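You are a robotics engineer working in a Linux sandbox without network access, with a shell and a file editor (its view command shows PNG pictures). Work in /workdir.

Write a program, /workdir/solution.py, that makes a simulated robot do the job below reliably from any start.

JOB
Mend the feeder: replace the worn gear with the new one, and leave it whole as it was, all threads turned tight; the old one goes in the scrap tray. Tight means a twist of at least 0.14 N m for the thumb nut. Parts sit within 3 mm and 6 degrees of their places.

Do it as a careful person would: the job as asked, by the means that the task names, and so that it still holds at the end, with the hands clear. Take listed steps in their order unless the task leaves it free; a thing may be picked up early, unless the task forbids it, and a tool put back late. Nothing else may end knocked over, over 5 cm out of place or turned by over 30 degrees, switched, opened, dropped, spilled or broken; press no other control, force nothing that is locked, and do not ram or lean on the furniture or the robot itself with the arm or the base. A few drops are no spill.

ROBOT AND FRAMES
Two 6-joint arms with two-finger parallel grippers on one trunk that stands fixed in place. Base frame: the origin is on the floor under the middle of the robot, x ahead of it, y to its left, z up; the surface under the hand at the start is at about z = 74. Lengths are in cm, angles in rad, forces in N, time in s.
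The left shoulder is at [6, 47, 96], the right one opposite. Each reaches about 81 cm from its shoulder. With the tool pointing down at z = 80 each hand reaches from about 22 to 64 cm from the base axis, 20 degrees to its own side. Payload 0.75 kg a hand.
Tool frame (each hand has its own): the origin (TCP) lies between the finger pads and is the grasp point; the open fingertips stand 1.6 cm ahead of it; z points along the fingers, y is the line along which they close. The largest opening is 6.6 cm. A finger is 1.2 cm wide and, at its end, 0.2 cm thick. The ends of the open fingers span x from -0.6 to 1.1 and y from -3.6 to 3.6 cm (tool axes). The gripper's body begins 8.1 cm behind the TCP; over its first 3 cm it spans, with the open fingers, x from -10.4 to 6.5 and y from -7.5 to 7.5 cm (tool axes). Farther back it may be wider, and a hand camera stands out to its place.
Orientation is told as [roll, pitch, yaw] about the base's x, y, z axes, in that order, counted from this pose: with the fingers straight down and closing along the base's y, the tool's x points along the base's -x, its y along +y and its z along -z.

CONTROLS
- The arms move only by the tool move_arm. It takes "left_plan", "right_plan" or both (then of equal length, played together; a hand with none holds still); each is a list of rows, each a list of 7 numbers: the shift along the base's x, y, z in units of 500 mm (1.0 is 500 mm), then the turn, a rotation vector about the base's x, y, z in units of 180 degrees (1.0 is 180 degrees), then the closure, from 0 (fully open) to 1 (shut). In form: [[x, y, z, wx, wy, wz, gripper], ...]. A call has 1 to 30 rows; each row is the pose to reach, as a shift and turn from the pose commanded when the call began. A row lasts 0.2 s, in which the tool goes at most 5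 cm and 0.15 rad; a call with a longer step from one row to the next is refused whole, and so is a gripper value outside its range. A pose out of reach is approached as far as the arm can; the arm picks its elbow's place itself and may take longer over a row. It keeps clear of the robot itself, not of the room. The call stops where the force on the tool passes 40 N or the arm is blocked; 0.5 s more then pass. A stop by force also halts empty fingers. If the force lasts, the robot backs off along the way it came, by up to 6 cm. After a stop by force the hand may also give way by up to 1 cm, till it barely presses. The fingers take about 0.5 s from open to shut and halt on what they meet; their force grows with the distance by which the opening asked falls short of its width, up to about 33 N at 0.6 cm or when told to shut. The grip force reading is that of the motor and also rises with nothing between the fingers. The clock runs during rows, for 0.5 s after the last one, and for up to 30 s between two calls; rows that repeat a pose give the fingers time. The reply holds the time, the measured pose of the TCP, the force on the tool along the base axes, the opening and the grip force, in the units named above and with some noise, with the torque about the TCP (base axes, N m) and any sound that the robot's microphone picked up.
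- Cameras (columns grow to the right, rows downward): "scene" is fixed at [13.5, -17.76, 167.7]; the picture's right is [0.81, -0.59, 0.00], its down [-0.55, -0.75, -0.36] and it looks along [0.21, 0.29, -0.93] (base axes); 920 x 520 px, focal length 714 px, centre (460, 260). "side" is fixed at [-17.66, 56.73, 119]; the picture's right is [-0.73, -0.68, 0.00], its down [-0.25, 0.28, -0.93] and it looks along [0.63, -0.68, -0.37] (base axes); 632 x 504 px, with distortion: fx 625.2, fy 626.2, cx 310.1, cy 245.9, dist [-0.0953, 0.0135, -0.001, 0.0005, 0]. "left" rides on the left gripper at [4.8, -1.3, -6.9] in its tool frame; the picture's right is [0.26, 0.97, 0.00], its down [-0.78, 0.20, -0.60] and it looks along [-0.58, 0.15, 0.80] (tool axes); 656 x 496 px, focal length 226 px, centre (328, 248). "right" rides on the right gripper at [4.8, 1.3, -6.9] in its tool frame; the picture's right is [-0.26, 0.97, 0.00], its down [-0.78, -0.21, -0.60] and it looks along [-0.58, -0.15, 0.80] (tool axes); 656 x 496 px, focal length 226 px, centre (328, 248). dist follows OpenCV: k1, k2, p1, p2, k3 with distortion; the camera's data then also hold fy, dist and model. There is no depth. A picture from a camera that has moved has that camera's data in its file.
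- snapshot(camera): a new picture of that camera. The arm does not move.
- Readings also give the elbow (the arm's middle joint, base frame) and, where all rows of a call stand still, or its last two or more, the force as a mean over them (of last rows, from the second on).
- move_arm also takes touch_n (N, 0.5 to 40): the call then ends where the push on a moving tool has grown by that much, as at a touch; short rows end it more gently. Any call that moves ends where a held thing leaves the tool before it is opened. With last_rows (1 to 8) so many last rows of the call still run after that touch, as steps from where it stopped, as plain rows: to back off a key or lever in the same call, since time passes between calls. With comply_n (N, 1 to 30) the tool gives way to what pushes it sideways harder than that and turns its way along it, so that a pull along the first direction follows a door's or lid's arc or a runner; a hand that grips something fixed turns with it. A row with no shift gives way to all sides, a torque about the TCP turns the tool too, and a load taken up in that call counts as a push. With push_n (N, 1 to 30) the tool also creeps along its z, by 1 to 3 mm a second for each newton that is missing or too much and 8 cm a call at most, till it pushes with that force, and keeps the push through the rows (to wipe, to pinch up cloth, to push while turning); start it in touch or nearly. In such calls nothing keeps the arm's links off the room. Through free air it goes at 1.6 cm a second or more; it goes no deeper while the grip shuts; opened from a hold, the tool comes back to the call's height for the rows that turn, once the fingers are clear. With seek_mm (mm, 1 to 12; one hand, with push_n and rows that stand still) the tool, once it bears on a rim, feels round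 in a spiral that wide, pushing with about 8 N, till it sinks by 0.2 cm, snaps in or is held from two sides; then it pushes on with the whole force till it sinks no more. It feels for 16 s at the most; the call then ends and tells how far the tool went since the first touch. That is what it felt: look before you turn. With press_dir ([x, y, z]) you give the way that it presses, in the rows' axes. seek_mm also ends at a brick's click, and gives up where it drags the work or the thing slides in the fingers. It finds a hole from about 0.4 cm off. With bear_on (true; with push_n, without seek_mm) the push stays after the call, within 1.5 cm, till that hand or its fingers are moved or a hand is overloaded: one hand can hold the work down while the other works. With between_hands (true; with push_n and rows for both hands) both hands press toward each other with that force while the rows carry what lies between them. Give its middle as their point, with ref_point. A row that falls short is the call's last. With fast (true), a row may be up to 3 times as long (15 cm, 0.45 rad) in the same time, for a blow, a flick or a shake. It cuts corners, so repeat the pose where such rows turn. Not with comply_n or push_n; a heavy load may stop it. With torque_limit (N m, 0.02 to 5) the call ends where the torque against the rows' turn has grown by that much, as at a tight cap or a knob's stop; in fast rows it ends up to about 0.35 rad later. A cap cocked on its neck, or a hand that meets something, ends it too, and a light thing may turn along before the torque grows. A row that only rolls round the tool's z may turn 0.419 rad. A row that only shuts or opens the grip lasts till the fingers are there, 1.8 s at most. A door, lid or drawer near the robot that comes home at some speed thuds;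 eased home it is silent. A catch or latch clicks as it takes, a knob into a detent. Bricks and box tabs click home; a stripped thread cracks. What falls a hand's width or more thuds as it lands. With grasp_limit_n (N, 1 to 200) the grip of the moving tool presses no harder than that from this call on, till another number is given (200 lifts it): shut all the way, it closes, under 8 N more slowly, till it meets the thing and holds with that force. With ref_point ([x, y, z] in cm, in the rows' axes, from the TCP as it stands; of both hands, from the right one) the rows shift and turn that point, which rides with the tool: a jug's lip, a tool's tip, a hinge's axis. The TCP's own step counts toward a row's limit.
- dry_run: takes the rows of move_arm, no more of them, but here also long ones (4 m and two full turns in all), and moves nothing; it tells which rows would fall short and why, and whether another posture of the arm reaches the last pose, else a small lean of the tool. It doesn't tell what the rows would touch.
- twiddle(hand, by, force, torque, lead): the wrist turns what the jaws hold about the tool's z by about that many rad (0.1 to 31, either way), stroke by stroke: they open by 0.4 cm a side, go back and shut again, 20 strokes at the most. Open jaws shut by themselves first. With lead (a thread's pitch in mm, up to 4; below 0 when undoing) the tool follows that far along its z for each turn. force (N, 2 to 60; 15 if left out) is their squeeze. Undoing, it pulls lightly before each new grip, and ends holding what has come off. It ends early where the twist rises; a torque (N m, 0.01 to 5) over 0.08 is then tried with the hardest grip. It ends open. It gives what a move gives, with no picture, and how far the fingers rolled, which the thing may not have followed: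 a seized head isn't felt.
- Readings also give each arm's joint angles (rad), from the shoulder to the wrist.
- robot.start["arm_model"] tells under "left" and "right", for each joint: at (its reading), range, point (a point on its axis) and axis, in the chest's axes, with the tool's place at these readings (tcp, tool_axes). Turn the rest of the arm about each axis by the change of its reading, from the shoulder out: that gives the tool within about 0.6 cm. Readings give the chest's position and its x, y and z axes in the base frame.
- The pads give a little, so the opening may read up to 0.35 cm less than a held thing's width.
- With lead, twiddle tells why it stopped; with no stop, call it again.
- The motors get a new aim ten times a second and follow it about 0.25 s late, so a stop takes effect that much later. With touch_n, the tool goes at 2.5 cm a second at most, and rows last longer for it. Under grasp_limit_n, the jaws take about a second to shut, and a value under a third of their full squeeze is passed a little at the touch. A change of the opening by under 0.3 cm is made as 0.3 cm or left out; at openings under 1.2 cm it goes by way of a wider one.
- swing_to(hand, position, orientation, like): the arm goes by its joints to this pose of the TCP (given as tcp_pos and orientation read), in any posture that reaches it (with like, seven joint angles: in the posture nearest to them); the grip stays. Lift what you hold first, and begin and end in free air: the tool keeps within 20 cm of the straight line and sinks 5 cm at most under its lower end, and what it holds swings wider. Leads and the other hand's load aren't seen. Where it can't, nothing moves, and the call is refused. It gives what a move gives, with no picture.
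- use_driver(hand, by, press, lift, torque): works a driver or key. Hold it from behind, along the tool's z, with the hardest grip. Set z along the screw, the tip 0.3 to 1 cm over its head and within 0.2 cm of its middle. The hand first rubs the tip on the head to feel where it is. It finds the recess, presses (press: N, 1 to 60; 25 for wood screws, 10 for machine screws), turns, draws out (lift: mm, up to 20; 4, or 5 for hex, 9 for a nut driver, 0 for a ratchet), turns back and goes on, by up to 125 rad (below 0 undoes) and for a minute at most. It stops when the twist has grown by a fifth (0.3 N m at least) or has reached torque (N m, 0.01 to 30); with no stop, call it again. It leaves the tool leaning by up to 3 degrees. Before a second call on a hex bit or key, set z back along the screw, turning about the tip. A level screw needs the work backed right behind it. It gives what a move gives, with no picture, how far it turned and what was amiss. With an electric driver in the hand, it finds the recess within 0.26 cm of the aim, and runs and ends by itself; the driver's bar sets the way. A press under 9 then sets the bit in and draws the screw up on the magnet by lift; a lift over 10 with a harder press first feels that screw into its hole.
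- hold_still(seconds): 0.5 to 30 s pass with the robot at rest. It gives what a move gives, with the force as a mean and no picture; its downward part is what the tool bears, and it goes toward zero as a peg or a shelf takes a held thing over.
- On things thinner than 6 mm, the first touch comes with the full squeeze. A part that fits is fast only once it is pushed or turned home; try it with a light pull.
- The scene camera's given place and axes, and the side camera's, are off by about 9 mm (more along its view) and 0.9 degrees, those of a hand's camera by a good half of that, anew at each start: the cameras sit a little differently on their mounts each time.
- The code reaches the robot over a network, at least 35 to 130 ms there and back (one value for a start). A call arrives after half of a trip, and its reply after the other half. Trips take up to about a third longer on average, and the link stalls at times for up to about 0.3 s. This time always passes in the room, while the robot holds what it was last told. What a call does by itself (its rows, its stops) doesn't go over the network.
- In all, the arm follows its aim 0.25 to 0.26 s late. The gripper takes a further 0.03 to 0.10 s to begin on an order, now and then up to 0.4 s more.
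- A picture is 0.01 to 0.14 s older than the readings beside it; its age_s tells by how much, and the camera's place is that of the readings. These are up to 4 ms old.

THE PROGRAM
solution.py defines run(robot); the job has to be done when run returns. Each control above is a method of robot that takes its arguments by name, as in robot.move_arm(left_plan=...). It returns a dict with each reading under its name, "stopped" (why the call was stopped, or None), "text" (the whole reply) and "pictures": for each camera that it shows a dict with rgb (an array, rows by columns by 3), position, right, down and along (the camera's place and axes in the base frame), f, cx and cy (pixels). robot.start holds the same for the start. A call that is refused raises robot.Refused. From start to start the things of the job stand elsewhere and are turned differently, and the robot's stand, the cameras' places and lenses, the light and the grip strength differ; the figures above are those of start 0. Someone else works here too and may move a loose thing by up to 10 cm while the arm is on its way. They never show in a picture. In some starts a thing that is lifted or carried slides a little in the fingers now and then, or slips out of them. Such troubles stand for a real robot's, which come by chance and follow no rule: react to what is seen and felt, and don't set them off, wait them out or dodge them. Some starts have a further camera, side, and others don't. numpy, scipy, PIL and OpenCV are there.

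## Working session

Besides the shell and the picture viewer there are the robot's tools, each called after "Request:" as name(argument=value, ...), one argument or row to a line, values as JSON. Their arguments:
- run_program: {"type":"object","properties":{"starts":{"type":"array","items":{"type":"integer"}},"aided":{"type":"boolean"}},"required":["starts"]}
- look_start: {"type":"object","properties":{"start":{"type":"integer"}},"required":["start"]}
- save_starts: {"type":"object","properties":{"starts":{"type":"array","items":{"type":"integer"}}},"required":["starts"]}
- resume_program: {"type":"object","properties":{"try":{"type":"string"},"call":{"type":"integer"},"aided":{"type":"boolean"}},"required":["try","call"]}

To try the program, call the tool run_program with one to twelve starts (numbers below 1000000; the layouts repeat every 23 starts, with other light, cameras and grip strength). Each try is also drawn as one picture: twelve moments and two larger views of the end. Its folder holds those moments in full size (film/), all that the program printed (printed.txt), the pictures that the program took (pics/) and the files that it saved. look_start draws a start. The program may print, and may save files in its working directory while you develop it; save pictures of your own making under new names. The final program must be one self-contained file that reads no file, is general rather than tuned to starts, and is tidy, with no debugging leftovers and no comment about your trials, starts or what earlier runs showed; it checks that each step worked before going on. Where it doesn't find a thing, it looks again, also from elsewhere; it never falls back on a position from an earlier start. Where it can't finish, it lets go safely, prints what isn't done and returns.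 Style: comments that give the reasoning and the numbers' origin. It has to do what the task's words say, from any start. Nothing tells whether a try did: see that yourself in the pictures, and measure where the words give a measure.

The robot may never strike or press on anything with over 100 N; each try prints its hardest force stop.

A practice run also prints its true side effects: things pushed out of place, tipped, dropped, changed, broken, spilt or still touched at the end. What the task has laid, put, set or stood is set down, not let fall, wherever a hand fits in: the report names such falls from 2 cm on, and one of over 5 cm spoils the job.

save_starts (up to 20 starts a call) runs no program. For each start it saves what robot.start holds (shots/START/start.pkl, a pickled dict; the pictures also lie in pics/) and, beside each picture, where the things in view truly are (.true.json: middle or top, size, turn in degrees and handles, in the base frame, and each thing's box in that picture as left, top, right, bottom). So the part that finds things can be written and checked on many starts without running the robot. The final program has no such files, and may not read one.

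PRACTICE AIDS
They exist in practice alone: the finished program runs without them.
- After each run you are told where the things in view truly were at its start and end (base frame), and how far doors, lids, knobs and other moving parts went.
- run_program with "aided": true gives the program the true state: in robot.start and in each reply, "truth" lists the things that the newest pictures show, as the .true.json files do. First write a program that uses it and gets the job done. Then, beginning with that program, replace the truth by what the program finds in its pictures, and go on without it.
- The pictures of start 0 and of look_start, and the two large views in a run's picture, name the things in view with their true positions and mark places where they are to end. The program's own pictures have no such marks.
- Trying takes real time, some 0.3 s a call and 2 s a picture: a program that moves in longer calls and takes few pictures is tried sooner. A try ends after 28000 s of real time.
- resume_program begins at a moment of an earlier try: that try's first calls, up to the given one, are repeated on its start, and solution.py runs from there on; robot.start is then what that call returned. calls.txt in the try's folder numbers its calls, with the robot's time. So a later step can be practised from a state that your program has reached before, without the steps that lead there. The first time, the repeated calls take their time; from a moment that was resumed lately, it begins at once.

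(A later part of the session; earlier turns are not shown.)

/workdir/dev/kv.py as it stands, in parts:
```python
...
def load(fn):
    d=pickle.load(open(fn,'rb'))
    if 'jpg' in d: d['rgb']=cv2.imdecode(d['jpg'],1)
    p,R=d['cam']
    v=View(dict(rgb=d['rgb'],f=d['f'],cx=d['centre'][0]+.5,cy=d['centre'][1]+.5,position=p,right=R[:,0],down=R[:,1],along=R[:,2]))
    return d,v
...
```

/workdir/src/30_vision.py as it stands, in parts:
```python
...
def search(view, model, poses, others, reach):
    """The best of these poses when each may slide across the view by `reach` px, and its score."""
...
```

```bash
cd /workdir && grep -n "#2[0-5][0-9] \|MOVE\|MISHAP\|NOTE\|^lay" runs/017_start10/log.txt | sed -n 1,110p | cut -c1-230
```

```text
6:MOVE wheel bench #3
30:NOTE 29 right None ['heard: pop']
35:lay wheel [-11.42  -2.81   0.  ] -0.58 room 7.75
57:MOVE nut bench #50
109:lay nut [-15.42   2.19   0.  ] -0.58 room 4.42
131:MOVE cover bench #153
157:lay cover [-16.42  -8.81   0.  ] -0.58 room 6.25
180:   step #200 p [-16.42  -8.81   0.23] off [0. 0.] lean [-0.3 -0.5] B 3.9 F [ 0 -3] tw 0.10 w 3.33 q2 1.81 lead [  1  85  -6   9 -95 -10]
181:   step #201 p [-16.42  -8.81   0.23] off [0. 0.] lean [-0.3 -0.5] B 4.7 F [ 0 -3] tw 0.14 w 3.33 q2 1.81 lead [   1   92   -6    9 -102  -10]
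182:   step #202 p [-16.42  -8.81   0.22] off [0. 0.] lean [-0.3 -0.5] B 5.9 F [ 0 -3] tw 0.12 w 3.33 q2 1.81 lead [   1   99   -6    9 -109  -11]
183:   step #203 p [-16.42  -8.81   0.22] off [0. 0.] lean [-0.3 -0.5] B 4.6 F [-1 -3] tw 0.11 w 3.33 q2 1.81 lead [   1  106   -6    9 -116  -11]
184:   step #204 p [-16.42  -8.81   0.22] off [0. 0.] lean [-0.3 -0.5] B 4.8 F [ 0 -3] tw 0.17 w 3.33 q2 1.81 lead [   1  113   -6   10 -123  -12]
185:   step #205 p [-16.42  -8.81   0.22] off [0. 0.] lean [-0.3 -0.5] B 5.5 F [-1 -3] tw 0.11 w 3.33 q2 1.81 lead [   1  120   -6   10 -130  -12]
186:   step #206 p [-16.42  -8.81   0.22] off [0. 0.] lean [-0.3 -0.5] B 5.9 F [ 0 -3] tw 0.10 w 3.33 q2 1.81 lead [   1  127   -6   10 -137  -13]
187:   step #207 p [-16.42  -8.81   0.22] off [0. 0.] lean [-0.3 -0.5] B 5.1 F [ 0 -3] tw 0.11 w 3.33 q2 1.81 lead [   1  135   -6   10 -144  -14]
188:   step #208 p [-16.42  -8.81   0.22] off [0. 0.] lean [-0.3 -0.5] B 4.2 F [-1 -3] tw 0.13 w 3.33 q2 1.81 lead [   1  142   -6   10 -151  -14]
189:   step #209 p [-16.42  -8.81   0.22] off [0. 0.] lean [-0.3 -0.5] B 5.0 F [-1 -2] tw 0.15 w 3.33 q2 1.81 lead [   1  149   -6   11 -158  -15]
190:   step #210 p [-16.42  -8.81   0.22] off [0. 0.] lean [-0.3 -0.5] B 4.7 F [ 0 -2] tw 0.09 w 3.33 q2 1.81 lead [   1  156   -6   11 -165  -15]
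191:   step #211 p [-16.42  -8.81   0.22] off [0. 0.] lean [-0.3 -0.5] B 4.9 F [ 0 -3] tw 0.10 w 3.33 q2 1.81 lead [   1  163   -6   11 -172  -16]
192:   step #212 p [-16.42  -8.81   0.22] off [0. 0.] lean [-0.3 -0.5] B 5.8 F [ 0 -2] tw 0.16 w 3.33 q2 1.81 lead [   1  170   -6   11 -179  -16]
193:   step #213 p [-16.42  -8.81   0.22] off [0. 0.] lean [-0.3 -0.5] B 4.8 F [ 0 -2] tw 0.12 w 3.33 q2 1.81 lead [   1  177   -6   11 -186  -17]
194:   step #214 p [-16.42  -8.81   0.22] off [0. 0.] lean [-0.3 -0.5] B 5.1 F [ 0 -3] tw 0.16 w 3.33 q2 1.81 lead [   1  184   -6   11 -193  -17]
195:   step #215 p [-16.42  -8.81   0.22] off [ 0. -0.] lean [-0.3 -0.5] B 4.7 F [ 0 -3] tw 0.11 w 3.33 q2 1.81 lead [   1  192   -6   12 -201  -18]
196:   step #216 p [-16.42  -8.81   0.22] off [ 0. -0.] lean [-0.3 -0.5] B 5.0 F [ 0 -3] tw 0.11 w 3.33 q2 1.81 lead [   1  199   -6   12 -208  -18]
197:   step #217 p [-16.42  -8.81   0.22] off [ 0. -0.] lean [-0.3 -0.5] B 4.6 F [ 0 -2] tw 0.12 w 3.33 q2 1.81 lead [   1  206   -6   12 -215  -19]
198:   step #218 p [-16.42  -8.81   0.22] off [ 0. -0.] lean [-0.3 -0.5] B 4.9 F [ 0 -3] tw 0.13 w 3.33 q2 1.81 lead [   1  213   -6   12 -222  -20]
199:   step #219 p [-16.42  -8.81   0.22] off [ 0. -0.] lean [-0.3 -0.5] B 3.6 F [ 0 -3] tw 0.13 w 3.33 q2 1.81 lead [   1  220   -6   12 -229  -20]
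200:   step #220 p [-16.42  -8.81   0.22] off [ 0. -0.] lean [-0.3 -0.5] B 5.1 F [ 0 -2] tw 0.16 w 3.33 q2 1.81 lead [   1  227   -6   13 -236  -21]
201:   step #221 p [-16.42  -8.81   0.22] off [0. 0.] lean [-0.3 -0.5] B 5.3 F [ 0 -3] tw 0.14 w 3.33 q2 1.81 lead [   1  234   -6   13 -243  -21]
202:   step #222 p [-16.42  -8.81   0.22] off [0. 0.] lean [-0.3 -0.5] B 4.7 F [ 0 -2] tw 0.14 w 3.33 q2 1.81 lead [   1  241   -6   13 -251  -22]
203:   step #223 p [-16.42  -8.81   0.22] off [0. 0.] lean [-0.3 -0.5] B 4.0 F [ 0 -3] tw 0.13 w 3.33 q2 1.81 lead [   1  249   -6   13 -258  -22]
204:   step #224 p [-16.42  -8.81   0.22] off [0. 0.] lean [-0.3 -0.5] B 4.3 F [ 0 -2] tw 0.12 w 3.33 q2 1.81 lead [   1  256   -6   13 -265  -23]
205:   step #225 p [-16.42  -8.81   0.22] off [0. 0.] lean [-0.3 -0.5] B 4.8 F [ 0 -2] tw 0.15 w 3.33 q2 1.81 lead [   1  263   -6   13 -272  -23]
206:   step #226 p [-16.42  -8.81   0.22] off [0. 0.] lean [-0.3 -0.5] B 5.4 F [ 0 -2] tw 0.13 w 3.33 q2 1.81 lead [   1  270   -6   14 -279  -24]
207:   step #227 p [-16.42  -8.81   0.22] off [0. 0.] lean [-0.3 -0.5] B 5.2 F [ 0 -3] tw 0.16 w 3.33 q2 1.81 lead [   1  277   -6   14 -286  -24]
208:   step #228 p [-16.42  -8.81   0.22] off [0. 0.] lean [-0.3 -0.5] B 4.7 F [-1 -3] tw 0.13 w 3.33 q2 1.81 lead [   1  284   -6   14 -293  -25]
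209:   step #229 p [-16.42  -8.81   0.22] off [0. 0.] lean [-0.3 -0.5] B 4.8 F [-1 -3] tw 0.15 w 3.33 q2 1.81 lead [   1  291   -6   14 -300  -26]
210:   step #230 p [-16.42  -8.81   0.22] off [0. 0.] lean [-0.3 -0.5] B 4.5 F [ 0 -2] tw 0.11 w 3.33 q2 1.81 lead [   1  298   -6   14 -307  -26]
211:   step #231 p [-16.42  -8.81   0.22] off [0. 0.] lean [-0.3 -0.5] B 5.0 F [ 1 -1] tw 0.16 w 3.33 q2 1.81 lead [   1  306   -6   15 -314  -27]
212:   step #232 p [-16.42  -8.81   0.22] off [0. 0.] lean [-0.3 -0.5] B 4.9 F [ 0 -2] tw 0.11 w 3.33 q2 1.81 lead [   1  313   -6   15 -321  -27]
213:   step #233 p [-16.42  -8.81   0.22] off [0. 0.] lean [-0.3 -0.5] B 4.1 F [ 0 -2] tw 0.15 w 3.33 q2 1.81 lead [   1  320   -6   15 -328  -28]
214:   step #234 p [-16.42  -8.81   0.22] off [0. 0.] lean [-0.3 -0.5] B 5.0 F [ 0 -2] tw 0.17 w 3.33 q2 1.81 lead [   1  327   -6   15 -335  -28]
215:   step #235 p [-16.42  -8.81   0.22] off [0. 0.] lean [-0.3 -0.5] B 5.5 F [ 0 -2] tw 0.18 w 3.33 q2 1.81 lead [   1  334   -6   15 -342  -29]
216:   step #236 p [-16.42  -8.81   0.22] off [0. 0.] lean [-0.3 -0.5] B 4.7 F [ 0 -2] tw 0.13 w 3.33 q2 1.81 lead [   1  341   -6   16 -349  -29]
217:   step #237 p [-16.42  -8.81   0.22] off [0. 0.] lean [-0.3 -0.5] B 3.6 F [ 0 -2] tw 0.15 w 3.33 q2 1.81 lead [   1  348   -6   16 -357  -30]
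218:   step #238 p [-16.42  -8.81   0.22] off [0. 0.] lean [-0.3 -0.5] B 4.5 F [ 0 -3] tw 0.15 w 3.33 q2 1.81 lead [   1  356   -6   16 -364  -30]
219:   step #239 p [-16.42  -8.81   0.22] off [0. 0.] lean [-0.3 -0.5] B 4.6 F [ 0 -3] tw 0.18 w 3.33 q2 1.81 lead [   1  363   -6   16 -371  -31]
220:   step #240 p [-16.42  -8.81   0.22] off [0. 0.] lean [-0.3 -0.5] B 4.7 F [ 1 -2] tw 0.13 w 3.33 q2 1.81 lead [   1  370   -6   16 -378  -32]
221:   step #241 p [-16.42  -8.81   0.22] off [0. 0.] lean [-0.3 -0.5] B 4.8 F [ 0 -3] tw 0.12 w 3.33 q2 1.81 lead [   1  377   -6   16 -385  -32]
222:   step #242 p [-16.42  -8.81   0.22] off [0. 0.] lean [-0.3 -0.5] B 5.3 F [ 0 -3] tw 0.14 w 3.33 q2 1.81 lead [   1  384   -6   17 -392  -33]
223:   step #243 p [-16.42  -8.81   0.22] off [0. 0.] lean [-0.3 -0.5] B 3.7 F [ 0 -2] tw 0.07 w 3.33 q2 1.81 lead [   1  391   -6   17 -399  -33]
224:   step #244 p [-16.42  -8.81   0.22] off [0. 0.] lean [-0.3 -0.5] B 5.3 F [ 0 -2] tw 0.14 w 3.33 q2 1.81 lead [   1  398   -6   17 -406  -34]
225:   step #245 p [-16.42  -8.81   0.22] off [0. 0.] lean [-0.3 -0.5] B 4.2 F [ 0 -2] tw 0.14 w 3.33 q2 1.81 lead [   1  405   -6   17 -413  -34]
226:   step #246 p [-16.42  -8.81   0.22] off [0. 0.] lean [-0.3 -0.5] B 4.0 F [ 0 -2] tw 0.17 w 3.33 q2 1.81 lead [   1  413   -6   17 -420  -35]
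227:NOTE 248 right None ['heard: thud']
228:open #248 p [-14.71  -5.61  16.95] off  lean [ 0.2 -0.4] B -3.9 F [0 1] tw -0.02 w 4.84 q2 1.46 lead [   0  154  337    3 -528  -16]
229:   step #249 p [-13.15  -2.56  25.34] off [1.56 3.05] lean [-4.5 -9.4] B -3.5 F [0 1] tw 0.02 w 4.84 q2 1.28 lead [   0   24  506    5 -576  -25]
234:MOVE worn tray #251
237:   step #256 p [ 0.04 -0.33  9.03] off [ 0.04 -0.08] lean [ 0.1 -0.1] B 0.8 F [2 2] tw -0.02 w 2.63 q2 0.64 lead [  1 -12  -5   3   0  -8]
238:   step #257 p [ 0.11 -0.26  8.66] off [ 0.11 -0.01] lean [ 0.  -0.2] B 1.6 F [-1 -2] tw -0.08 w 2.63 q2 0.64 lead [  2 -15   5   4  -7  -9]
239:   step #258 p [ 0.05 -0.25  8.11] off [ 0.05 -0.  ] lean [ 0.2 -0.2] B 2.5 F [1 0] tw -0.06 w 2.63 q2 0.65 lead [  1 -14   6   5  -6  -8]
240:   step #259 p [-0.03 -0.31  7.76] off [-0.02 -0.06] lean [ 0.3 -0. ] B 2.7 F [1 1] tw -0.06 w 2.63 q2 0.66 lead [  1 -13   1   5  -4  -6]
283:MOVE new feeder #295
314:lay new [-17.42   7.19   0.  ] -0.58 room 4.75
335:MOVE new feeder #341
500:MISHAP the new does not go on #477
504:lay new [  3.58 -12.81   0.  ] -0.58 room 5.70
529:MOVE new feeder #502
604:MOVE cover feeder #562
672:MOVE nut feeder #615
899:MOVE wheel feeder #849
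960:NOTE 897 right None ['heard: snap']
```

```bash
cd /workdir && sed -n 155,182p runs/017_start10/log.txt | cut -c1-230; sed -n 183,204p runs/017_start10/calls.txt | cut -c1-260; ls runs/017_start10 | head -80 | tr '\n' ' '; python3 - <<'E'
import pickle
s=pickle.load(open('/workdir/shots/0/start.pkl','rb'))
print(s['arm_model']['right']['range'], s['arm_model']['right']['at'])
E
```

```text
   step #178 p [-0.   -0.06 10.1 ] off [-0.05 -0.06] lean [-0.5  0.5] B -4.2 F [0 0] tw -0.06 w 3.33 q2 0.63 lead [ -1 -42 -14  -2  -2  -3]
   step #179 p [ 0.07  0.02 10.41] off [0.02 0.02] lean [-0.6  0.3] B -4.0 F [2 2] tw 0.01 w 3.33 q2 0.62 lead [ -2 -43  -7  -2  -6  -2]
lay cover [-16.42  -8.81   0.  ] -0.58 room 6.25
fixed right 6 0.00 0.00 0 [-0.02 -0.12 -0.23] [-0.38  0.77 -0.38]
held cover 0.98 200 [-0.04  0.01  0.   -0.35  0.22 -0.  ] | 0.98 200 [-0.04  0.01  0.   -0.35  0.22 -0.  ]
      TRUE cover [-16.3  -8.8   3. ] est-true [ 0.07  0.14 -0.13] yaw -90.00 tilt 1 est tilt 1.10
PIC k014_cover_lay
   step #182 p [-16.3   -8.78   2.39] off [0.12 0.04] lean [-0.6 -0.8] B 2.3 F [1 0] tw 0.09 w 3.33 q2 1.81 lead [ 2 -2 -8  3  6  3]
   step #183 p [-16.43  -8.87   1.86] off [-0.02 -0.06] lean [-0.2 -0.6] B 2.4 F [ 0 -1] tw 0.04 w 3.33 q2 1.81 lead [ 2 -3 -8  0  3  2]
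   step #184 p [-16.44  -8.82   1.34] off [-0.02 -0.01] lean [-0.2 -0.6] B 1.1 F [0 0] tw 0.01 w 3.33 q2 1.81 lead [ 2 -5 -6  0  1  1]
   step #185 p [-16.48  -8.85   0.8 ] off [-0.06 -0.04] lean [-0.1 -0.5] B 3.4 F [ 1 -1] tw 0.06 w 3.33 q2 1.81 lead [ 2 -5 -8 -3  1  2]
   step #186 p [-16.49  -8.9    0.55] off [-0.07 -0.08] lean [-0.1 -0.4] B 2.3 F [-1 -1] tw 0.02 w 3.33 q2 1.81 lead [ 2 -6 -8 -3 -1  1]
   step #187 p [-16.39  -8.83   0.3 ] off [ 0.03 -0.02] lean [-0.3 -0.6] B 3.2 F [-1 -1] tw 0.04 w 3.33 q2 1.81 lead [ 3 -6 -6 -1 -3 -1]
   step #188 p [-16.38  -8.83   0.29] off [ 0.04 -0.02] lean [-0.3 -0.6] B 1.8 F [-1 -2] tw 0.04 w 3.33 q2 1.81 lead [  3   1  -6   0 -10  -1]
   step #189 p [-16.39  -8.83   0.25] off [ 0.03 -0.02] lean [-0.3 -0.6] B 2.7 F [-1 -3] tw 0.06 w 3.33 q2 1.81 lead [  2   7  -6   2 -16  -2]
   step #190 p [-16.39  -8.83   0.25] off [ 0.03 -0.02] lean [-0.3 -0.6] B 3.1 F [-1 -2] tw 0.06 w 3.33 q2 1.81 lead [  2  14  -6   4 -23  -3]
   step #191 p [-16.39  -8.83   0.25] off [ 0.03 -0.02] lean [-0.3 -0.6] B 4.2 F [-1 -3] tw 0.09 w 3.33 q2 1.81 lead [  2  22  -6   6 -30  -3]
   step #192 p [-16.42  -8.81   0.23] off [0. 0.] lean [-0.3 -0.6] B 4.7 F [-1 -3] tw 0.09 w 3.33 q2 1.81 lead [  2  28  -6   7 -37  -5]
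   step #193 p [-16.42  -8.81   0.23] off [0. 0.] lean [-0.3 -0.6] B 3.3 F [-1 -3] tw 0.09 w 3.33 q2 1.81 lead [  2  35  -6   7 -44  -5]
   step #194 p [-16.42  -8.81   0.23] off [0. 0.] lean [-0.3 -0.6] B 3.7 F [ 0 -2] tw 0.12 w 3.33 q2 1.81 lead [  2  42  -6   7 -51  -6]
   step #195 p [-16.42  -8.81   0.23] off [0. 0.] lean [-0.3 -0.6] B 4.0 F [ 0 -3] tw 0.10 w 3.33 q2 1.81 lead [  2  50  -6   8 -58  -6]
   step #196 p [-16.42  -8.81   0.23] off [0. 0.] lean [-0.3 -0.6] B 4.9 F [ 0 -4] tw 0.08 w 3.33 q2 1.81 lead [  2  57  -6   8 -65  -7]
   step #197 p [-16.42  -8.81   0.23] off [0. 0.] lean [-0.3 -0.6] B 4.4 F [-1 -4] tw 0.13 w 3.33 q2 1.81 lead [  2  64  -6   8 -72  -8]
   step #198 p [-16.42  -8.81   0.23] off [0. 0.] lean [-0.3 -0.6] B 5.2 F [ 0 -4] tw 0.14 w 3.33 q2 1.81 lead [  2  71  -6   8 -79  -8]
   step #199 p [-16.42  -8.81   0.23] off [0. 0.] lean [-0.3 -0.6] B 3.9 F [ 0 -3] tw 0.10 w 3.33 q2 1.81 lead [  2  78  -6   8 -86  -9]
   step #200 p [-16.42  -8.81   0.23] off [0. 0.] lean [-0.3 -0.5] B 3.9 F [ 0 -3] tw 0.10 w 3.33 q2 1.81 lead [  1  85  -6   9 -95 -10]
   step #201 p [-16.42  -8.81   0.23] off [0. 0.] lean [-0.3 -0.5] B 4.7 F [ 0 -3] tw 0.14 w 3.33 q2 1.81 lead [   1   92   -6    9 -102  -10]
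   step #202 p [-16.42  -8.81   0.22] off [0. 0.] lean [-0.3 -0.5] B 5.9 F [ 0 -3] tw 0.12 w 3.33 q2 1.81 lead [   1   99   -6    9 -109  -11]
183 235.9 s move_arm
184 236.7 s move_arm
185 237.5 s move_arm
186 238.3 s move_arm
187 239.0 s move_arm
188 239.8 s move_arm
189 240.6 s move_arm
190 241.4 s move_arm
191 242.2 s move_arm
192 242.9 s move_arm
193 243.7 s move_arm
194 244.5 s move_arm
195 245.3 s move_arm
196 246.0 s move_arm
197 246.8 s move_arm
198 247.6 s move_arm
199 248.4 s move_arm
200 249.1 s move_arm
201 249.9 s move_arm
202 250.7 s move_arm
203 251.5 s move_arm
204 252.2 s move_arm
calls.txt film film.png k001_scene.pkl k002_calib.pkl k003_calib.pkl k004_wheel_a.pkl k005_wheel_b.pkl k006_wheel_lay.pkl k007_wheel_left.pkl k008_nut_a.pkl k009_nut_b.pkl k010_nut_lay.pkl k011_nut_left.pkl k012_cover_a.pkl k013_cover_b.pkl k014_cover_lay.pkl k015_cover_left.pkl k016_worn_a.pkl k017_worn_b.pkl k018_tray.pkl k019_worn_left.pkl k020_calib.pkl k021_calib.pkl k022_new_a.pkl k023_new_b.pkl k024_new_lay.pkl k025_new_left.pkl k026_new_a.pkl k027_new_b.pkl k028_new_i.pkl k029_new_j.pkl k030_new_down.pkl k031_new_j.pkl k032_new_down.pkl k033_new_j.pkl k034_new_down.pkl k035_new_j.pkl k036_new_down.pkl k037_new_lay.pkl k038_new_left.pkl k039_new_a.pkl k040_new_b.pkl k041_new_i.pkl k042_new_j.pkl k043_new_down.pkl k044_new_on.pkl k045_cover_a.pkl k046_cover_b.pkl k047_cover_i.pkl k048_cover_j.pkl k049_cover_down.pkl k050_cover_on.pkl k051_nut_a.pkl k052_nut_b.pkl k053_nut_i.pkl k054_nut_j.pkl k055_nut_down.pkl k056_nut_j.pkl k057_nut_down.pkl k058_nut_on.pkl k059_nut_a.pkl k060_nut_b.pkl k061_nut_tight.pkl k062_wheel_a.pkl k063_wheel_b.pkl k064_wheel_i.pkl k065_wheel_j.pkl k066_wheel_down.pkl k067_wheel_on.pkl k068_scene.pkl log.txt pics printed.txt solution.py [[-3.05433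, 3.05433], [-1.81514, 1.22173], [0.0, 0.0], [0.03491, 3.10669], [-3.05433, 3.05433], [-1.8326, 2.19911], [-3.05433, 3.05433]] [0.9163, 0.33528, 0.0, 1.18421, -0.00052, 1.6434, 0.91089]
```

```bash
cd /workdir && python3 - <<'E'
import pickle,glob
import numpy as np
np.set_printoptions(precision=3,suppress=True)
for f in sorted(glob.glob('runs/017_start*/k*_lay.pkl')):
    d=pickle.load(open(f,'rb'))
    print(f,d['side'],d['q'],d['tool'][0], d['F'][0])
E
python3 dev/kv.py v/t1.png 2 1 - runs/017_start10/k014*.pkl runs/017_start10/k015*.pkl; ls runs/017_start10/film
```

```text
runs/017_start0/k006_wheel_lay.pkl left [ 1.097  0.763  1.333 -0.022  1.04  -0.44 ] [30.03   0.773 78.542] [41.584  4.023 74.   ]
runs/017_start0/k010_nut_lay.pkl left [ 0.713  0.595  1.66  -0.021  0.886 -0.83 ] [40.915 16.869 78.642] [41.584  4.023 74.   ]
runs/017_start0/k014_cover_lay.pkl left [ 0.652  0.427  1.992 -0.029  0.718 -0.875] [36.983 23.477 78.442] [41.584  4.023 74.   ]
runs/017_start10/k006_wheel_lay.pkl right [1.07  0.725 1.399 0.012 1.019 2.614] [31.242 -2.294 78.677] [42.419  0.812 74.   ]
runs/017_start10/k010_nut_lay.pkl right [1.186 0.823 1.203 0.009 1.113 2.735] [27.243  3.179 78.783] [42.419  0.812 74.   ]
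runs/017_start10/k014_cover_lay.pkl right [1.106 0.521 1.801 0.015 0.806 2.648] [26.165 -8.075 78.512] [42.419  0.812 74.   ]
runs/017_start10/k024_new_lay.pkl left [ 1.173  0.539  1.724  0.02   0.822 -0.417] [25.02   7.498 79.648] [42.419  0.812 74.   ]
runs/017_start10/k037_new_lay.pkl right [0.693 0.743 1.295 0.11  1.07  2.19 ] [ 46.339 -11.487  80.833] [42.419  0.812 74.   ]
runs/017_start11/k006_wheel_lay.pkl left [ 0.845  0.503  1.823 -0.01   0.802 -0.721] [34.178 17.895 78.761] [46.295 16.533 74.   ]
runs/017_start11/k010_nut_lay.pkl left [ 0.478  0.564  1.701 -0.015  0.857 -1.096] [46.122 28.543 78.974] [46.295 16.533 74.   ]
runs/017_start11/k014_cover_lay.pkl left [ 0.286  0.621  1.606 -0.001  0.891 -1.28 ] [51.258 35.525 78.605] [46.295 16.533 74.   ]
runs/017_start12/k006_wheel_lay.pkl left [ 0.617  0.504  1.822  0.011  0.833 -0.99 ] [37.888 22.357 78.779] [44.514  9.733 74.   ]
runs/017_start12/k010_nut_lay.pkl left [ 0.964  0.918  1.013  0.007  1.244 -0.629] [35.357  1.087 78.549] [44.514  9.733 74.   ]
runs/017_start12/k014_cover_lay.pkl left [ 0.671  0.267  2.268  0.005  0.623 -0.92 ] [28.197 27.287 78.661] [44.514  9.733 74.   ]
runs/017_start2/k006_wheel_lay.pkl left [ 0.965  0.456  1.92  -0.017  0.762 -0.583] [29.253 14.546 78.832] [41.85  15.074 74.   ]
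runs/017_start2/k010_nut_lay.pkl left [ 0.478  0.471  1.89  -0.004  0.78  -1.086] [42.252 28.714 78.801] [41.85  15.074 74.   ]
runs/017_start2/k014_cover_lay.pkl left [ 0.51   0.137  2.529 -0.013  0.472 -1.043] [27.463 35.388 78.452] [41.85  15.074 74.   ]
runs/017_start3/k006_wheel_lay.pkl left [ 0.914  0.597  1.647  0.009  0.84  -0.661] [35.232 13.297 78.867] [46.963 17.765 74.   ]
runs/017_start3/k010_nut_lay.pkl left [ 0.95   0.768  1.316 -0.006  1.024 -0.614] [37.282  7.994 78.809] [46.963 17.765 74.   ]
runs/017_start3/k014_cover_lay.pkl left [ 0.369  0.591  1.677 -0.     0.834 -1.184] [49.462 33.661 78.443] [46.963 17.765 74.   ]
runs/017_start4/k006_wheel_lay.pkl right [ 1.072  0.737  1.368 -0.005  1.038  2.678] [30.085 -3.137 78.815] [40.9   -0.277 74.   ]
runs/017_start4/k010_nut_lay.pkl right [ 1.145  0.919  1.016 -0.009  1.208  2.758] [29.113  3.245 78.655] [40.9   -0.277 74.   ]
runs/017_start4/k014_cover_lay.pkl right [ 1.064  0.508  1.825 -0.013  0.808  2.673] [ 26.12  -10.983  78.481] [40.9   -0.277 74.   ]
runs/017_start4/k024_new_lay.pkl left [ 1.207  0.736  1.357 -0.02   1.029 -0.35 ] [24.194 -0.246 79.485] [40.9   -0.277 74.   ]
runs/017_start5/k006_wheel_lay.pkl left [0.636 0.581 1.67  0.116 0.863 0.521] [41.251 18.652 78.622] [41.531  4.762 74.   ]
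runs/017_start5/k010_nut_lay.pkl left [ 0.632  0.416  1.978  0.118  0.701 -1.069] [36.895 22.684 78.892] [41.531  4.762 74.   ]
runs/017_start5/k014_cover_lay.pkl left [ 0.702  0.194  2.418  0.102  0.492 -0.978] [27.115 28.291 78.48 ] [41.531  4.762 74.   ]
runs/017_start5/k054_wheel_lay.pkl left [0.647 0.57  1.685 0.117 0.875 0.508] [41.342 18.645 78.817] [41.531  4.762 74.   ]
runs/017_start8/k006_wheel_lay.pkl right [ 1.096  0.709  1.435 -0.042  0.997  2.699] [29.255 -2.067 78.601] [41.136  1.444 74.   ]
runs/017_start8/k010_nut_lay.pkl right [ 1.151  0.896  1.068 -0.044  1.182  2.759] [29.052  4.132 78.703] [41.136  1.444 74.   ]
runs/017_start8/k014_cover_lay.pkl right [ 0.636  0.865  1.128 -0.047  1.157  2.242] [ 50.17  -14.156  78.619] [41.136  1.444 74.   ]
runs/017_start8/k024_new_lay.pkl left [ 1.239  1.029  0.78  -0.017  1.339 -0.364] [25.232 -6.379 79.319] [41.136  1.444 74.   ]
runs/017_start9/k006_wheel_lay.pkl left [ 0.965  0.755  1.342 -0.011  1.043 -0.604] [34.132  6.738 78.897] [45.203 11.808 74.   ]
runs/017_start9/k010_nut_lay.pkl left [ 0.672  0.552  1.739 -0.018  0.856  0.673] [39.017 21.848 78.812] [45.203 11.808 74.   ]
runs/017_start9/k014_cover_lay.pkl left [ 0.494  0.643  1.575 -0.01   0.925 -1.073] [46.208 26.81  78.502] [45.203 11.808 74.   ]
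runs/017_start9/k018_worn_lay.pkl left [ 1.062  0.889  1.046 -0.016  1.214 -0.509] [32.099  0.596 79.766] [45.203 11.808 74.   ]
00_0s.png
01_50s.png
02_86s.png
03_122s.png
04_173s.png
05_241s.png
06_299s.png
07_413s.png
08_565s.png
09_695s.png
10_812s.png
11_895s.png
```

```bash
cd /workdir && cat > solution.py <<'E'
import numpy as np
def run(robot):
    print(robot.start['text'])
    for i in range(3):
        r = robot.move_arm(right_plan=[[0,0,-0.3/50,0,0,0,1]])
        print(r['text'])
    r = robot.dry_run(right_plan=[[0,0,-0.5/50,0,0,0,1],[0,0,-2/50,0,0,0,1],[0,0,-4/50,0,0,0,1]])
    print(r['text'])
E
```

```text
(no output)
```

Request:
resume_program(
  try="017_start10",
  call=196,
  aided=true,
)

```text
start 10: the program ran to its end; ended at 248 s after 4 calls; force stops 0; side effects: ff cover is still touched; picture: runs/019_start10/film.png
truly, at the start (base frame, cm): new gear middle [32.7, 9.4, 75.4], turned -90.0 degrees; feeder cover middle [41.0, 0.0, 81.6], turned -90.0 degrees; thumb nut middle [41.0, -3.3, 82.7], turned -90.0 degrees; feed wheel middle [41.0, 0.0, 83.2], turned -90.0 degrees; worn gear middle [41.0, 0.0, 80.0], turned -90.0 degrees; scrap tray top [33.9, -18.2, 74.4], turned -60.0 degrees; scrap tray middle [33.9, -18.2, 75.1], turned -60.0 degrees; spares dish middle [32.7, 9.4, 74.6], turned -90.0 degrees; blue fuse middle [37.5, 30.2, 75.8], turned -90.0 degrees; feeder leaflet middle [63.1, -2.3, 87.3], turned -99.0 degrees; terminal block middle [43.0, 30.2, 75.8], turned -90.0 degrees; red fuse middle [37.5, 35.8, 75.8], turned -90.0 degrees; module stand middle [43.0, 33.0, 74.7], turned -90.0 degrees; terminal block middle [43.0, 35.8, 75.8], turned -90.0 degrees; memory card middle [48.5, 33.0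, 76.2], turned -90.0 degrees
truly, at the end (base frame, cm): new gear middle [32.7, 9.4, 75.4], turned -90.0 degrees; feeder cover middle [24.6, -9.0, 74.7], turned -90.0 degrees; thumb nut middle [25.6, 2.2, 74.7], turned 86.0 degrees; feed wheel middle [29.4, -2.8, 74.8], turned -90.0 degrees; worn gear middle [41.0, 0.0, 80.0], turned -90.0 degrees; scrap tray top [33.9, -18.2, 74.4], turned -60.0 degrees; scrap tray middle [33.9, -18.2, 75.1], turned -60.0 degrees; spares dish middle [32.7, 9.4, 74.6], turned -90.0 degrees; fan bridge middle [27.0, 54.0, 74.7], turned -87.0 degrees; red fuse middle [37.5, 35.8, 75.8], turned -90.0 degrees; blue fuse middle [37.5, 30.2, 75.8], turned -90.0 degrees; terminal block middle [43.0, 35.8, 75.8], turned -90.0 degrees; printer controller middle [43.5, 54.0, 76.5], turned -90.0 degrees; terminal block middle [43.0, 30.2, 75.8], turned -90.0 degrees; module stand middle [43.0, 33.0, 74.7], turned -90.0 degrees; memory card middle [48.5, 33.0, 76.2], turned -90.0 degrees
left_orientation: [-0.002, 0.012, -0.003]
left_wrist_force: [0.1, 0.2, -0.3]
left_wrist_torque: [-0.03, -0.01, -0.02]
left_width: 6.6
left_grip_force: 0.2
left_joint angles: [0.087, -0.435, 0.0, 2.211, 0.003, 1.379, 0.082]
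left_elbow: [-1.21, 47.59, 125.7]
right_tcp_pos: [24.58, -9.26, 75.97]
right_orientation: [-0.011, 0.012, -1.56]
right_wrist_force: [0.1, -3.1, 5.2]
right_wrist_torque: [0.18, 0.3, 0.11]
right_width: 3.33
right_grip_force: 32.9
right_joint angles: [1.107, 0.579, 0.0, 1.808, 0.021, 0.747, 2.651]
right_elbow: [15.61, -27.8, 117.82]
right joints allow a turn about the tool's z of: [0.349, -3.491]
chest position: [-0.02, 0.01, 96.0]
chest axes: [[1.0, 0.0, 0.0], [0.0, 1.0, 0.0], [0.0, 0.0, 1.0]]
time_s: 247.6
left_tcp_pos: [27.8, 45.03, 99.62]
left_orientation: [-0.002, 0.012, -0.003]
left_wrist_force: [-0.6, -0.7, 0.8]
left_wrist_torque: [0.02, -0.01, -0.01]
left_width: 6.6
left_grip_force: 0.1
left_joint angles: [0.087, -0.435, 0.0, 2.211, 0.003, 1.379, 0.082]
left_elbow: [-1.21, 47.59, 125.7]
right_tcp_pos: [24.58, -9.26, 75.97]
right_orientation: [-0.011, 0.012, -1.56]
right_wrist_force: [-0.6, -2.3, 3.5]
right_wrist_torque: [0.18, 0.27, 0.13]
right_width: 3.33
right_grip_force: 32.8
right_joint angles: [1.107, 0.579, 0.0, 1.808, 0.021, 0.747, 2.651]
right_elbow: [15.61, -27.8, 117.82]
right joints allow a turn about the tool's z of: [0.349, -3.491]
chest position: [-0.02, 0.01, 96.0]
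chest axes: [[1.0, 0.0, 0.0], [0.0, 1.0, 0.0], [0.0, 0.0, 1.0]]
time_s: 248.3
left_tcp_pos: [27.8, 45.03, 99.62]
left_orientation: [-0.002, 0.012, -0.003]
left_wrist_force: [-0.8, 1.1, -0.8]
left_wrist_torque: [-0.01, -0.01, 0.0]
left_width: 6.6
left_grip_force: 0.1
left_joint angles: [0.087, -0.435, 0.0, 2.211, 0.003, 1.379, 0.082]
left_elbow: [-1.21, 47.59, 125.7]
right_tcp_pos: [24.58, -9.26, 75.97]
right_orientation: [-0.011, 0.012, -1.56]
right_wrist_force: [0.1, -3.0, 4.7]
right_wrist_torque: [0.18, 0.36, 0.13]
right_width: 3.33
right_grip_force: 32.8
right_joint angles: [1.107, 0.581, 0.0, 1.808, 0.021, 0.747, 2.651]
right_elbow: [15.61, -27.8, 117.82]
right joints allow a turn about the tool's z of: [0.349, -3.491]
chest position: [-0.02, 0.01, 96.0]
chest axes: [[1.0, 0.0, 0.0], [0.0, 1.0, 0.0], [0.0, 0.0, 1.0]]
right hand would fall short: row 1, 2, 3 (row 1: the arm would meet the robot's body; short by 0.5 cm and 0.0 rad; no clear posture reaches the last pose from here; it does with the tool turned by [0.0, 0.262, 0.0] rad about the base axes)
```

```bash
cd /workdir && cat > solution.py <<'E'
import numpy as np
from scipy.spatial.transform import Rotation as Ro
def run(robot):
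    r = robot.swing_to(hand='right', position=[28,-45,100], orientation=[0,0,0])
    r = robot.swing_to(hand='left', position=[36,10,95], orientation=[0,0,0])
    p0 = np.array([36,10,95.])
    first = True
    for z in (75.0,):
      for yaw in (-90, -45, 0, 45, 90, 135):
        line = []
        for y in (-10, 0, 8, 16, 24, 32):
            lo, hi = 14., 36.
            for _ in range(5):
                x = (lo+hi)/2
                rows = [[*((np.array([x,y,zz])-p0)/50), 0,0,yaw/180, 0] for zz in (86, z)]
                d = robot.dry_run(left_plan=rows)
                if first: print({k:v for k,v in d.items()}); first=False
                if 'short' in d['text']: lo = x; why = d['text']
                else: hi = x; ok = d['text']
            line.append(round(hi,1))
        print(z, yaw, line)
    print(why); print(ok)
E
```

```text
(no output)
```

Request:
run_program(
  starts=[0],
  aided=true,
)

```text
start 0: the program ran to its end; ended at 11 s after 182 calls; force stops 0; side effects: none; picture: runs/020_start0/film.png
truly, at the start (base frame, cm): new gear middle [28.9, 13.4, 75.4], turned -53.0 degrees; feeder cover middle [41.0, 5.0, 81.6], turned -90.0 degrees; thumb nut middle [41.0, 1.7, 82.7], turned -90.0 degrees; feed wheel middle [41.0, 5.0, 83.2], turned -90.0 degrees; worn gear middle [41.0, 5.0, 80.0], turned -90.0 degrees; scrap tray top [41.4, -10.9, 74.4], turned -109.0 degrees; scrap tray middle [41.4, -10.9, 75.1], turned -109.0 degrees; spares dish middle [28.9, 13.4, 74.6], turned -53.0 degrees; feeder leaflet middle [62.1, 1.6, 87.3], turned -91.0 degrees; blue fuse middle [37.5, 35.2, 75.8], turned -90.0 degrees; terminal block middle [43.0, 35.2, 75.8], turned -90.0 degrees
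truly, at the end (base frame, cm): new gear middle [28.9, 13.4, 75.4], turned -53.0 degrees; feeder cover middle [41.0, 5.0, 81.6], turned -90.0 degrees; thumb nut middle [41.0, 1.7, 82.7], turned -90.0 degrees; feed wheel middle [41.0, 5.0, 83.2], turned -90.0 degrees; worn gear middle [41.0, 5.0, 80.0], turned -90.0 degrees; scrap tray top [41.4, -10.9, 74.4], turned -109.0 degrees; spares dish middle [28.9, 13.4, 74.6], turned -53.0 degrees; scrap tray middle [41.4, -10.9, 75.1], turned -109.0 degrees; feeder leaflet middle [62.1, 1.6, 87.3], turned -91.0 degrees; blue fuse middle [37.5, 35.2, 75.8], turned -90.0 degrees; module stand middle [43.0, 38.0, 74.7], turned -90.0 degrees; memory card middle [48.5, 38.0, 76.2], turned -90.0 degrees; red fuse middle [37.5, 40.8, 75.8], turned -90.0 degrees; terminal block middle [43.0, 40.8, 75.8], turned -90.0 degrees
cm and 0.035 rad; no clear posture reaches the last pose from here)', 'truth': [{'name': 'new gear', 'centre': [28.9, 13.4, 75.4], 'size': [2.1, 2.1, 2.0], 'yaw': -53.0, 'tilt': 0, 'foot_top_z': [74.4, 76.4]}, {'name': 'feeder cover', 'centre': [41.0, 5.0, 81.6], 'size': [8.4, 3.4, 0.8], 'yaw': -90.0, 'tilt': 0, 'foot_top_z': [81.2, 82.0]}, {'name': 'thumb nut', 'centre': [41.0, 1.7, 82.7], 'size': [2.2, 2.2, 1.4], 'yaw': -90.0, 'tilt': 0, 'foot_top_z': [82.0, 83.4]}, {'name': 'feed wheel', 'centre': [41.0, 5.0, 83.2], 'size': [3.2, 3.2, 1.6], 'yaw': -90.0, 'tilt': 0, 'foot_top_z': [82.4, 84.0]}, {'name': 'worn gear', 'centre': [41.0, 5.0, 80.0], 'size': [2.1, 2.1, 2.0], 'yaw': -90.0, 'tilt': 0, 'foot_top_z': [79.0, 81.0]}, {'name': 'scrap tray', 'top': [41.4, -10.9, 74.4], 'size': [9.2, 9.2], 'yaw': -109.0}, {'name': 'spares dish', 'centre': [28.9, 13.4, 74.6], 'size': [8.5, 8.5, 1.2], 'yaw': -53.0, 'tilt': 0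, 'foot_top_z': [74.0, 75.2]}, {'name': 'scrap tray', 'centre': [41.4, -10.9, 75.1], 'size': [10.0, 10.0, 2.2], 'yaw': -109.0, 'tilt': 0, 'foot_top_z': [74.0, 76.2]}, {'name': 'feeder leaflet', 'centre': [62.1, 1.6, 87.3], 'size': [42.0, 19.3, 26.5], 'yaw': -91.0, 'tilt': 0, 'foot_top_z': [74.0, 100.5]}, {'name': 'blue fuse', 'centre': [37.5, 35.2, 75.8], 'size': [1.9, 0.5, 1.9], 'yaw': -90.0, 'tilt': 0, 'foot_top_z': [74.8, 76.7]}, {'name': 'terminal block', 'centre': [43.0, 35.2, 75.8], 'size': [2.0, 1.4, 2.2], 'yaw': -90.0, 'tilt': 0, 'foot_top_z': [74.7, 76.9]}, {'name': 'module stand', 'centre': [43.0, 38.0, 74.7], 'size': [11.5, 16.0, 1.5], 'yaw': -90.0, 'tilt': 0, 'foot_top_z': [74.0, 75.5]}, {'name': 'memory card', 'centre': [48.5, 38.0, 76.2], 'size': [2.4, 0.2, 3.2], 'yaw': -90.0, 'tilt': 0, 'foot_top_z': [74.6, 77.8]}, {'name': 'red fuse', 'centre': [37.5, 40.8, 75.8], 'size': [1.9, 0.5, 1.9], 'yaw': -90.0, 'tilt': 0, 'foot_top_z': [74.8, 76.7]}, {'name': 'terminal block', 'centre': [43.0, 40.8, 75.8], 'size': [2.0, 1.4, 2.2], 'yaw': -90.0, 'tilt': 0, 'foot_top_z': [74.7, 76.9]}], 'pictures': {}}
75.0 -90 [36.0, 25.7, 25.7, 25.7, 25.7, 25.7]
75.0 -45 [36.0, 24.3, 24.3, 24.3, 24.3, 24.3]
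75.0 0 [36.0, 25.0, 25.0, 25.0, 24.3, 24.3]
75.0 45 [36.0, 24.3, 24.3, 24.3, 24.3, 24.3]
75.0 90 [36.0, 25.7, 25.7, 25.7, 25.7, 25.7]
75.0 135 [36.0, 36.0, 36.0, 36.0, 31.2, 25.0]
left hand would fall short: row 2 (row 2: the arm would meet the robot's body; short by 0.5 cm and 0.0 rad; another posture of the arm reaches the last pose)
every row is in reach
```

```bash
cd /workdir && cat > solution.py <<'E'
import numpy as np
from scipy.spatial.transform import Rotation as Ro
def run(robot):
    r = robot.swing_to(hand='right', position=[28,-45,100], orientation=[0,0,0])
    r = robot.swing_to(hand='left', position=[36,10,95], orientation=[0,0,0])
    p0 = np.array([36,10,95.])
    for pitch in (0, 10, 20):
      for yaw in (-90, 0, 90):
        line = []
        for z in (74.5, 75.5, 76.5, 78, 80, 84, 88):
            lo, hi = 10., 30.
            w = (Ro.from_euler('y', pitch, degrees=True) * Ro.from_euler('z', yaw, degrees=True)).as_rotvec()/np.pi
            for _ in range(6):
                x = (lo+hi)/2
                rows = [[*((np.array([xx,12,zz])-p0)/50), *w, 0] for xx, zz in ((34, 90), (x, 90), (x, z))]
                d = robot.dry_run(left_plan=rows)
                if 'short' in d['text']: lo = x
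                else: hi = x
            line.append(round(hi,1))
        print(pitch, yaw, line)
E
```

```text
(no output)
```

Request:
run_program(
  starts=[0],
  aided=true,
)

```text
start 0: the program ran to its end; ended at 19 s after 380 calls; force stops 0; side effects: none; picture: runs/021_start0/film.png
truly, at the start (base frame, cm): new gear middle [28.9, 13.4, 75.4], turned -53.0 degrees; feeder cover middle [41.0, 5.0, 81.6], turned -90.0 degrees; thumb nut middle [41.0, 1.7, 82.7], turned -90.0 degrees; feed wheel middle [41.0, 5.0, 83.2], turned -90.0 degrees; worn gear middle [41.0, 5.0, 80.0], turned -90.0 degrees; scrap tray top [41.4, -10.9, 74.4], turned -109.0 degrees; scrap tray middle [41.4, -10.9, 75.1], turned -109.0 degrees; spares dish middle [28.9, 13.4, 74.6], turned -53.0 degrees; feeder leaflet middle [62.1, 1.6, 87.3], turned -91.0 degrees; blue fuse middle [37.5, 35.2, 75.8], turned -90.0 degrees; terminal block middle [43.0, 35.2, 75.8], turned -90.0 degrees
truly, at the end (base frame, cm): new gear middle [28.9, 13.4, 75.4], turned -53.0 degrees; feeder cover middle [41.0, 5.0, 81.6], turned -90.0 degrees; thumb nut middle [41.0, 1.7, 82.7], turned -90.0 degrees; feed wheel middle [41.0, 5.0, 83.2], turned -90.0 degrees; worn gear middle [41.0, 5.0, 80.0], turned -90.0 degrees; scrap tray top [41.4, -10.9, 74.4], turned -109.0 degrees; spares dish middle [28.9, 13.4, 74.6], turned -53.0 degrees; scrap tray middle [41.4, -10.9, 75.1], turned -109.0 degrees; feeder leaflet middle [62.1, 1.6, 87.3], turned -91.0 degrees; blue fuse middle [37.5, 35.2, 75.8], turned -90.0 degrees; module stand middle [43.0, 38.0, 74.7], turned -90.0 degrees; memory card middle [48.5, 38.0, 76.2], turned -90.0 degrees; red fuse middle [37.5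, 40.8, 75.8], turned -90.0 degrees; terminal block middle [43.0, 40.8, 75.8], turned -90.0 degrees
0 -90 [25.3, 25.3, 23.8, 23.8, 23.4, 21.6, 10.3]
0 0 [24.4, 24.4, 20.6, 20.6, 20.0, 19.1, 10.3]
0 90 [25.3, 25.3, 23.8, 23.8, 23.4, 21.6, 10.3]
10 -90 [24.1, 22.8, 22.8, 22.8, 22.5, 21.6, 10.3]
10 0 [22.5, 21.9, 19.7, 19.7, 19.4, 19.4, 10.3]
10 90 [24.1, 22.8, 22.8, 22.8, 22.5, 21.6, 10.3]
20 -90 [22.2, 21.9, 21.9, 21.9, 21.9, 15.3, 10.3]
20 0 [20.9, 19.4, 19.4, 19.4, 19.4, 19.4, 10.3]
20 90 [22.2, 21.9, 21.9, 21.9, 21.9, 15.3, 10.3]
```

```bash
cd /workdir && python3 - <<'E'
import re,glob
import numpy as np
rows=[]
for f in glob.glob('runs/017_start*/log.txt'):
    for l in open(f):
        m=re.search(r'step #(\d+) .* B (-?[\d.]+) F .* q2 ([\d.]+) lead \[(.*)\]',l)
        if m:
            n=int(m[1]); 
            if 'start10' in f and 188<n<252: continue
            rows.append((float(m[2]),float(m[3]),*map(float,m[4].split())))
a=np.array(rows); print(len(a))
for lo,hi in ((-40,-20),(-20,-12),(-12,-6),(-6,0),(0,4),(4,7),(7,10),(10,14),(14,20),(20,26),(26,40)):
    s=a[(a[:,0]>=lo)&(a[:,0]<hi)]
    if len(s): print(lo,hi,len(s),'lead1',np.percentile(s[:,3],[0,5,50,95,100]).round(),'lead2',np.percentile(s[:,4],[0,50,100]).round(),'lead4',np.percentile(s[:,6],[0,50,100]).round())
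for lo,hi in ((0.4,0.7),(0.7,1.1),(1.1,1.6),(1.6,2.6)):
    s=a[(a[:,1]>=lo)&(a[:,1]<hi)]
    c=np.polyfit(s[:,0],s[:,3],1); r=s[:,3]-np.polyval(c,s[:,0]); print(lo,hi,len(s),c,r.std(),r.min(),r.max())
E
```

```text
4082
-40 -20 1 lead1 [-51. -51. -51. -51. -51.] lead2 [-15. -15. -15.] lead4 [24. 24. 24.]
-20 -12 42 lead1 [-49. -46. -42. -40. -38.] lead2 [-28. -20.  -5.] lead4 [ 7. 20. 27.]
-12 -6 151 lead1 [-51. -44. -39. -36. -33.] lead2 [-30. -13.   0.] lead4 [-3. 11. 28.]
-6 0 1042 lead1 [-49. -43. -37. -29.  -9.] lead2 [-31. -11.  14.] lead4 [-18.   0.  23.]
0 4 2417 lead1 [-33. -14.  -9.  -4.   1.] lead2 [-26.  -5.  10.] lead4 [-18.  -1.  14.]
4 7 124 lead1 [-18. -12.  -7.  -3.  -1.] lead2 [-17.  -5.  14.] lead4 [-19.  -5.   7.]
7 10 120 lead1 [-14. -10.  -3.   1.   5.] lead2 [-18.  -3.  16.] lead4 [-28.  -8.   6.]
10 14 87 lead1 [-9. -8.  1.  7. 14.] lead2 [-11.  -1.  15.] lead4 [-28. -12.  11.]
14 20 47 lead1 [-2.  1.  8. 22. 27.] lead2 [-11.   5.  21.] lead4 [-38. -22.  16.]
20 26 36 lead1 [10. 11. 18. 28. 31.] lead2 [-4.  3. 27.] lead4 [-47. -34. -16.]
26 40 15 lead1 [19. 20. 26. 34. 35.] lead2 [-2.  3. 12.] lead4 [-54. -45. -18.]
0.4 0.7 528 [  2.35039043 -21.4534747 ] 7.457136312077651 -19.661012778930868 15.22277192282355
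0.7 1.1 1659 [  2.38153579 -20.41245703] 7.469863888442639 -22.50747360525645 16.517029735075347
1.1 1.6 1292 [  2.4253787  -17.92658607] 6.8538271445205385 -28.43924487224909 19.31476608857274
1.6 2.6 603 [  2.56774958 -14.43259583] 4.842903977591706 -28.448822153351628 10.810646586117329
```

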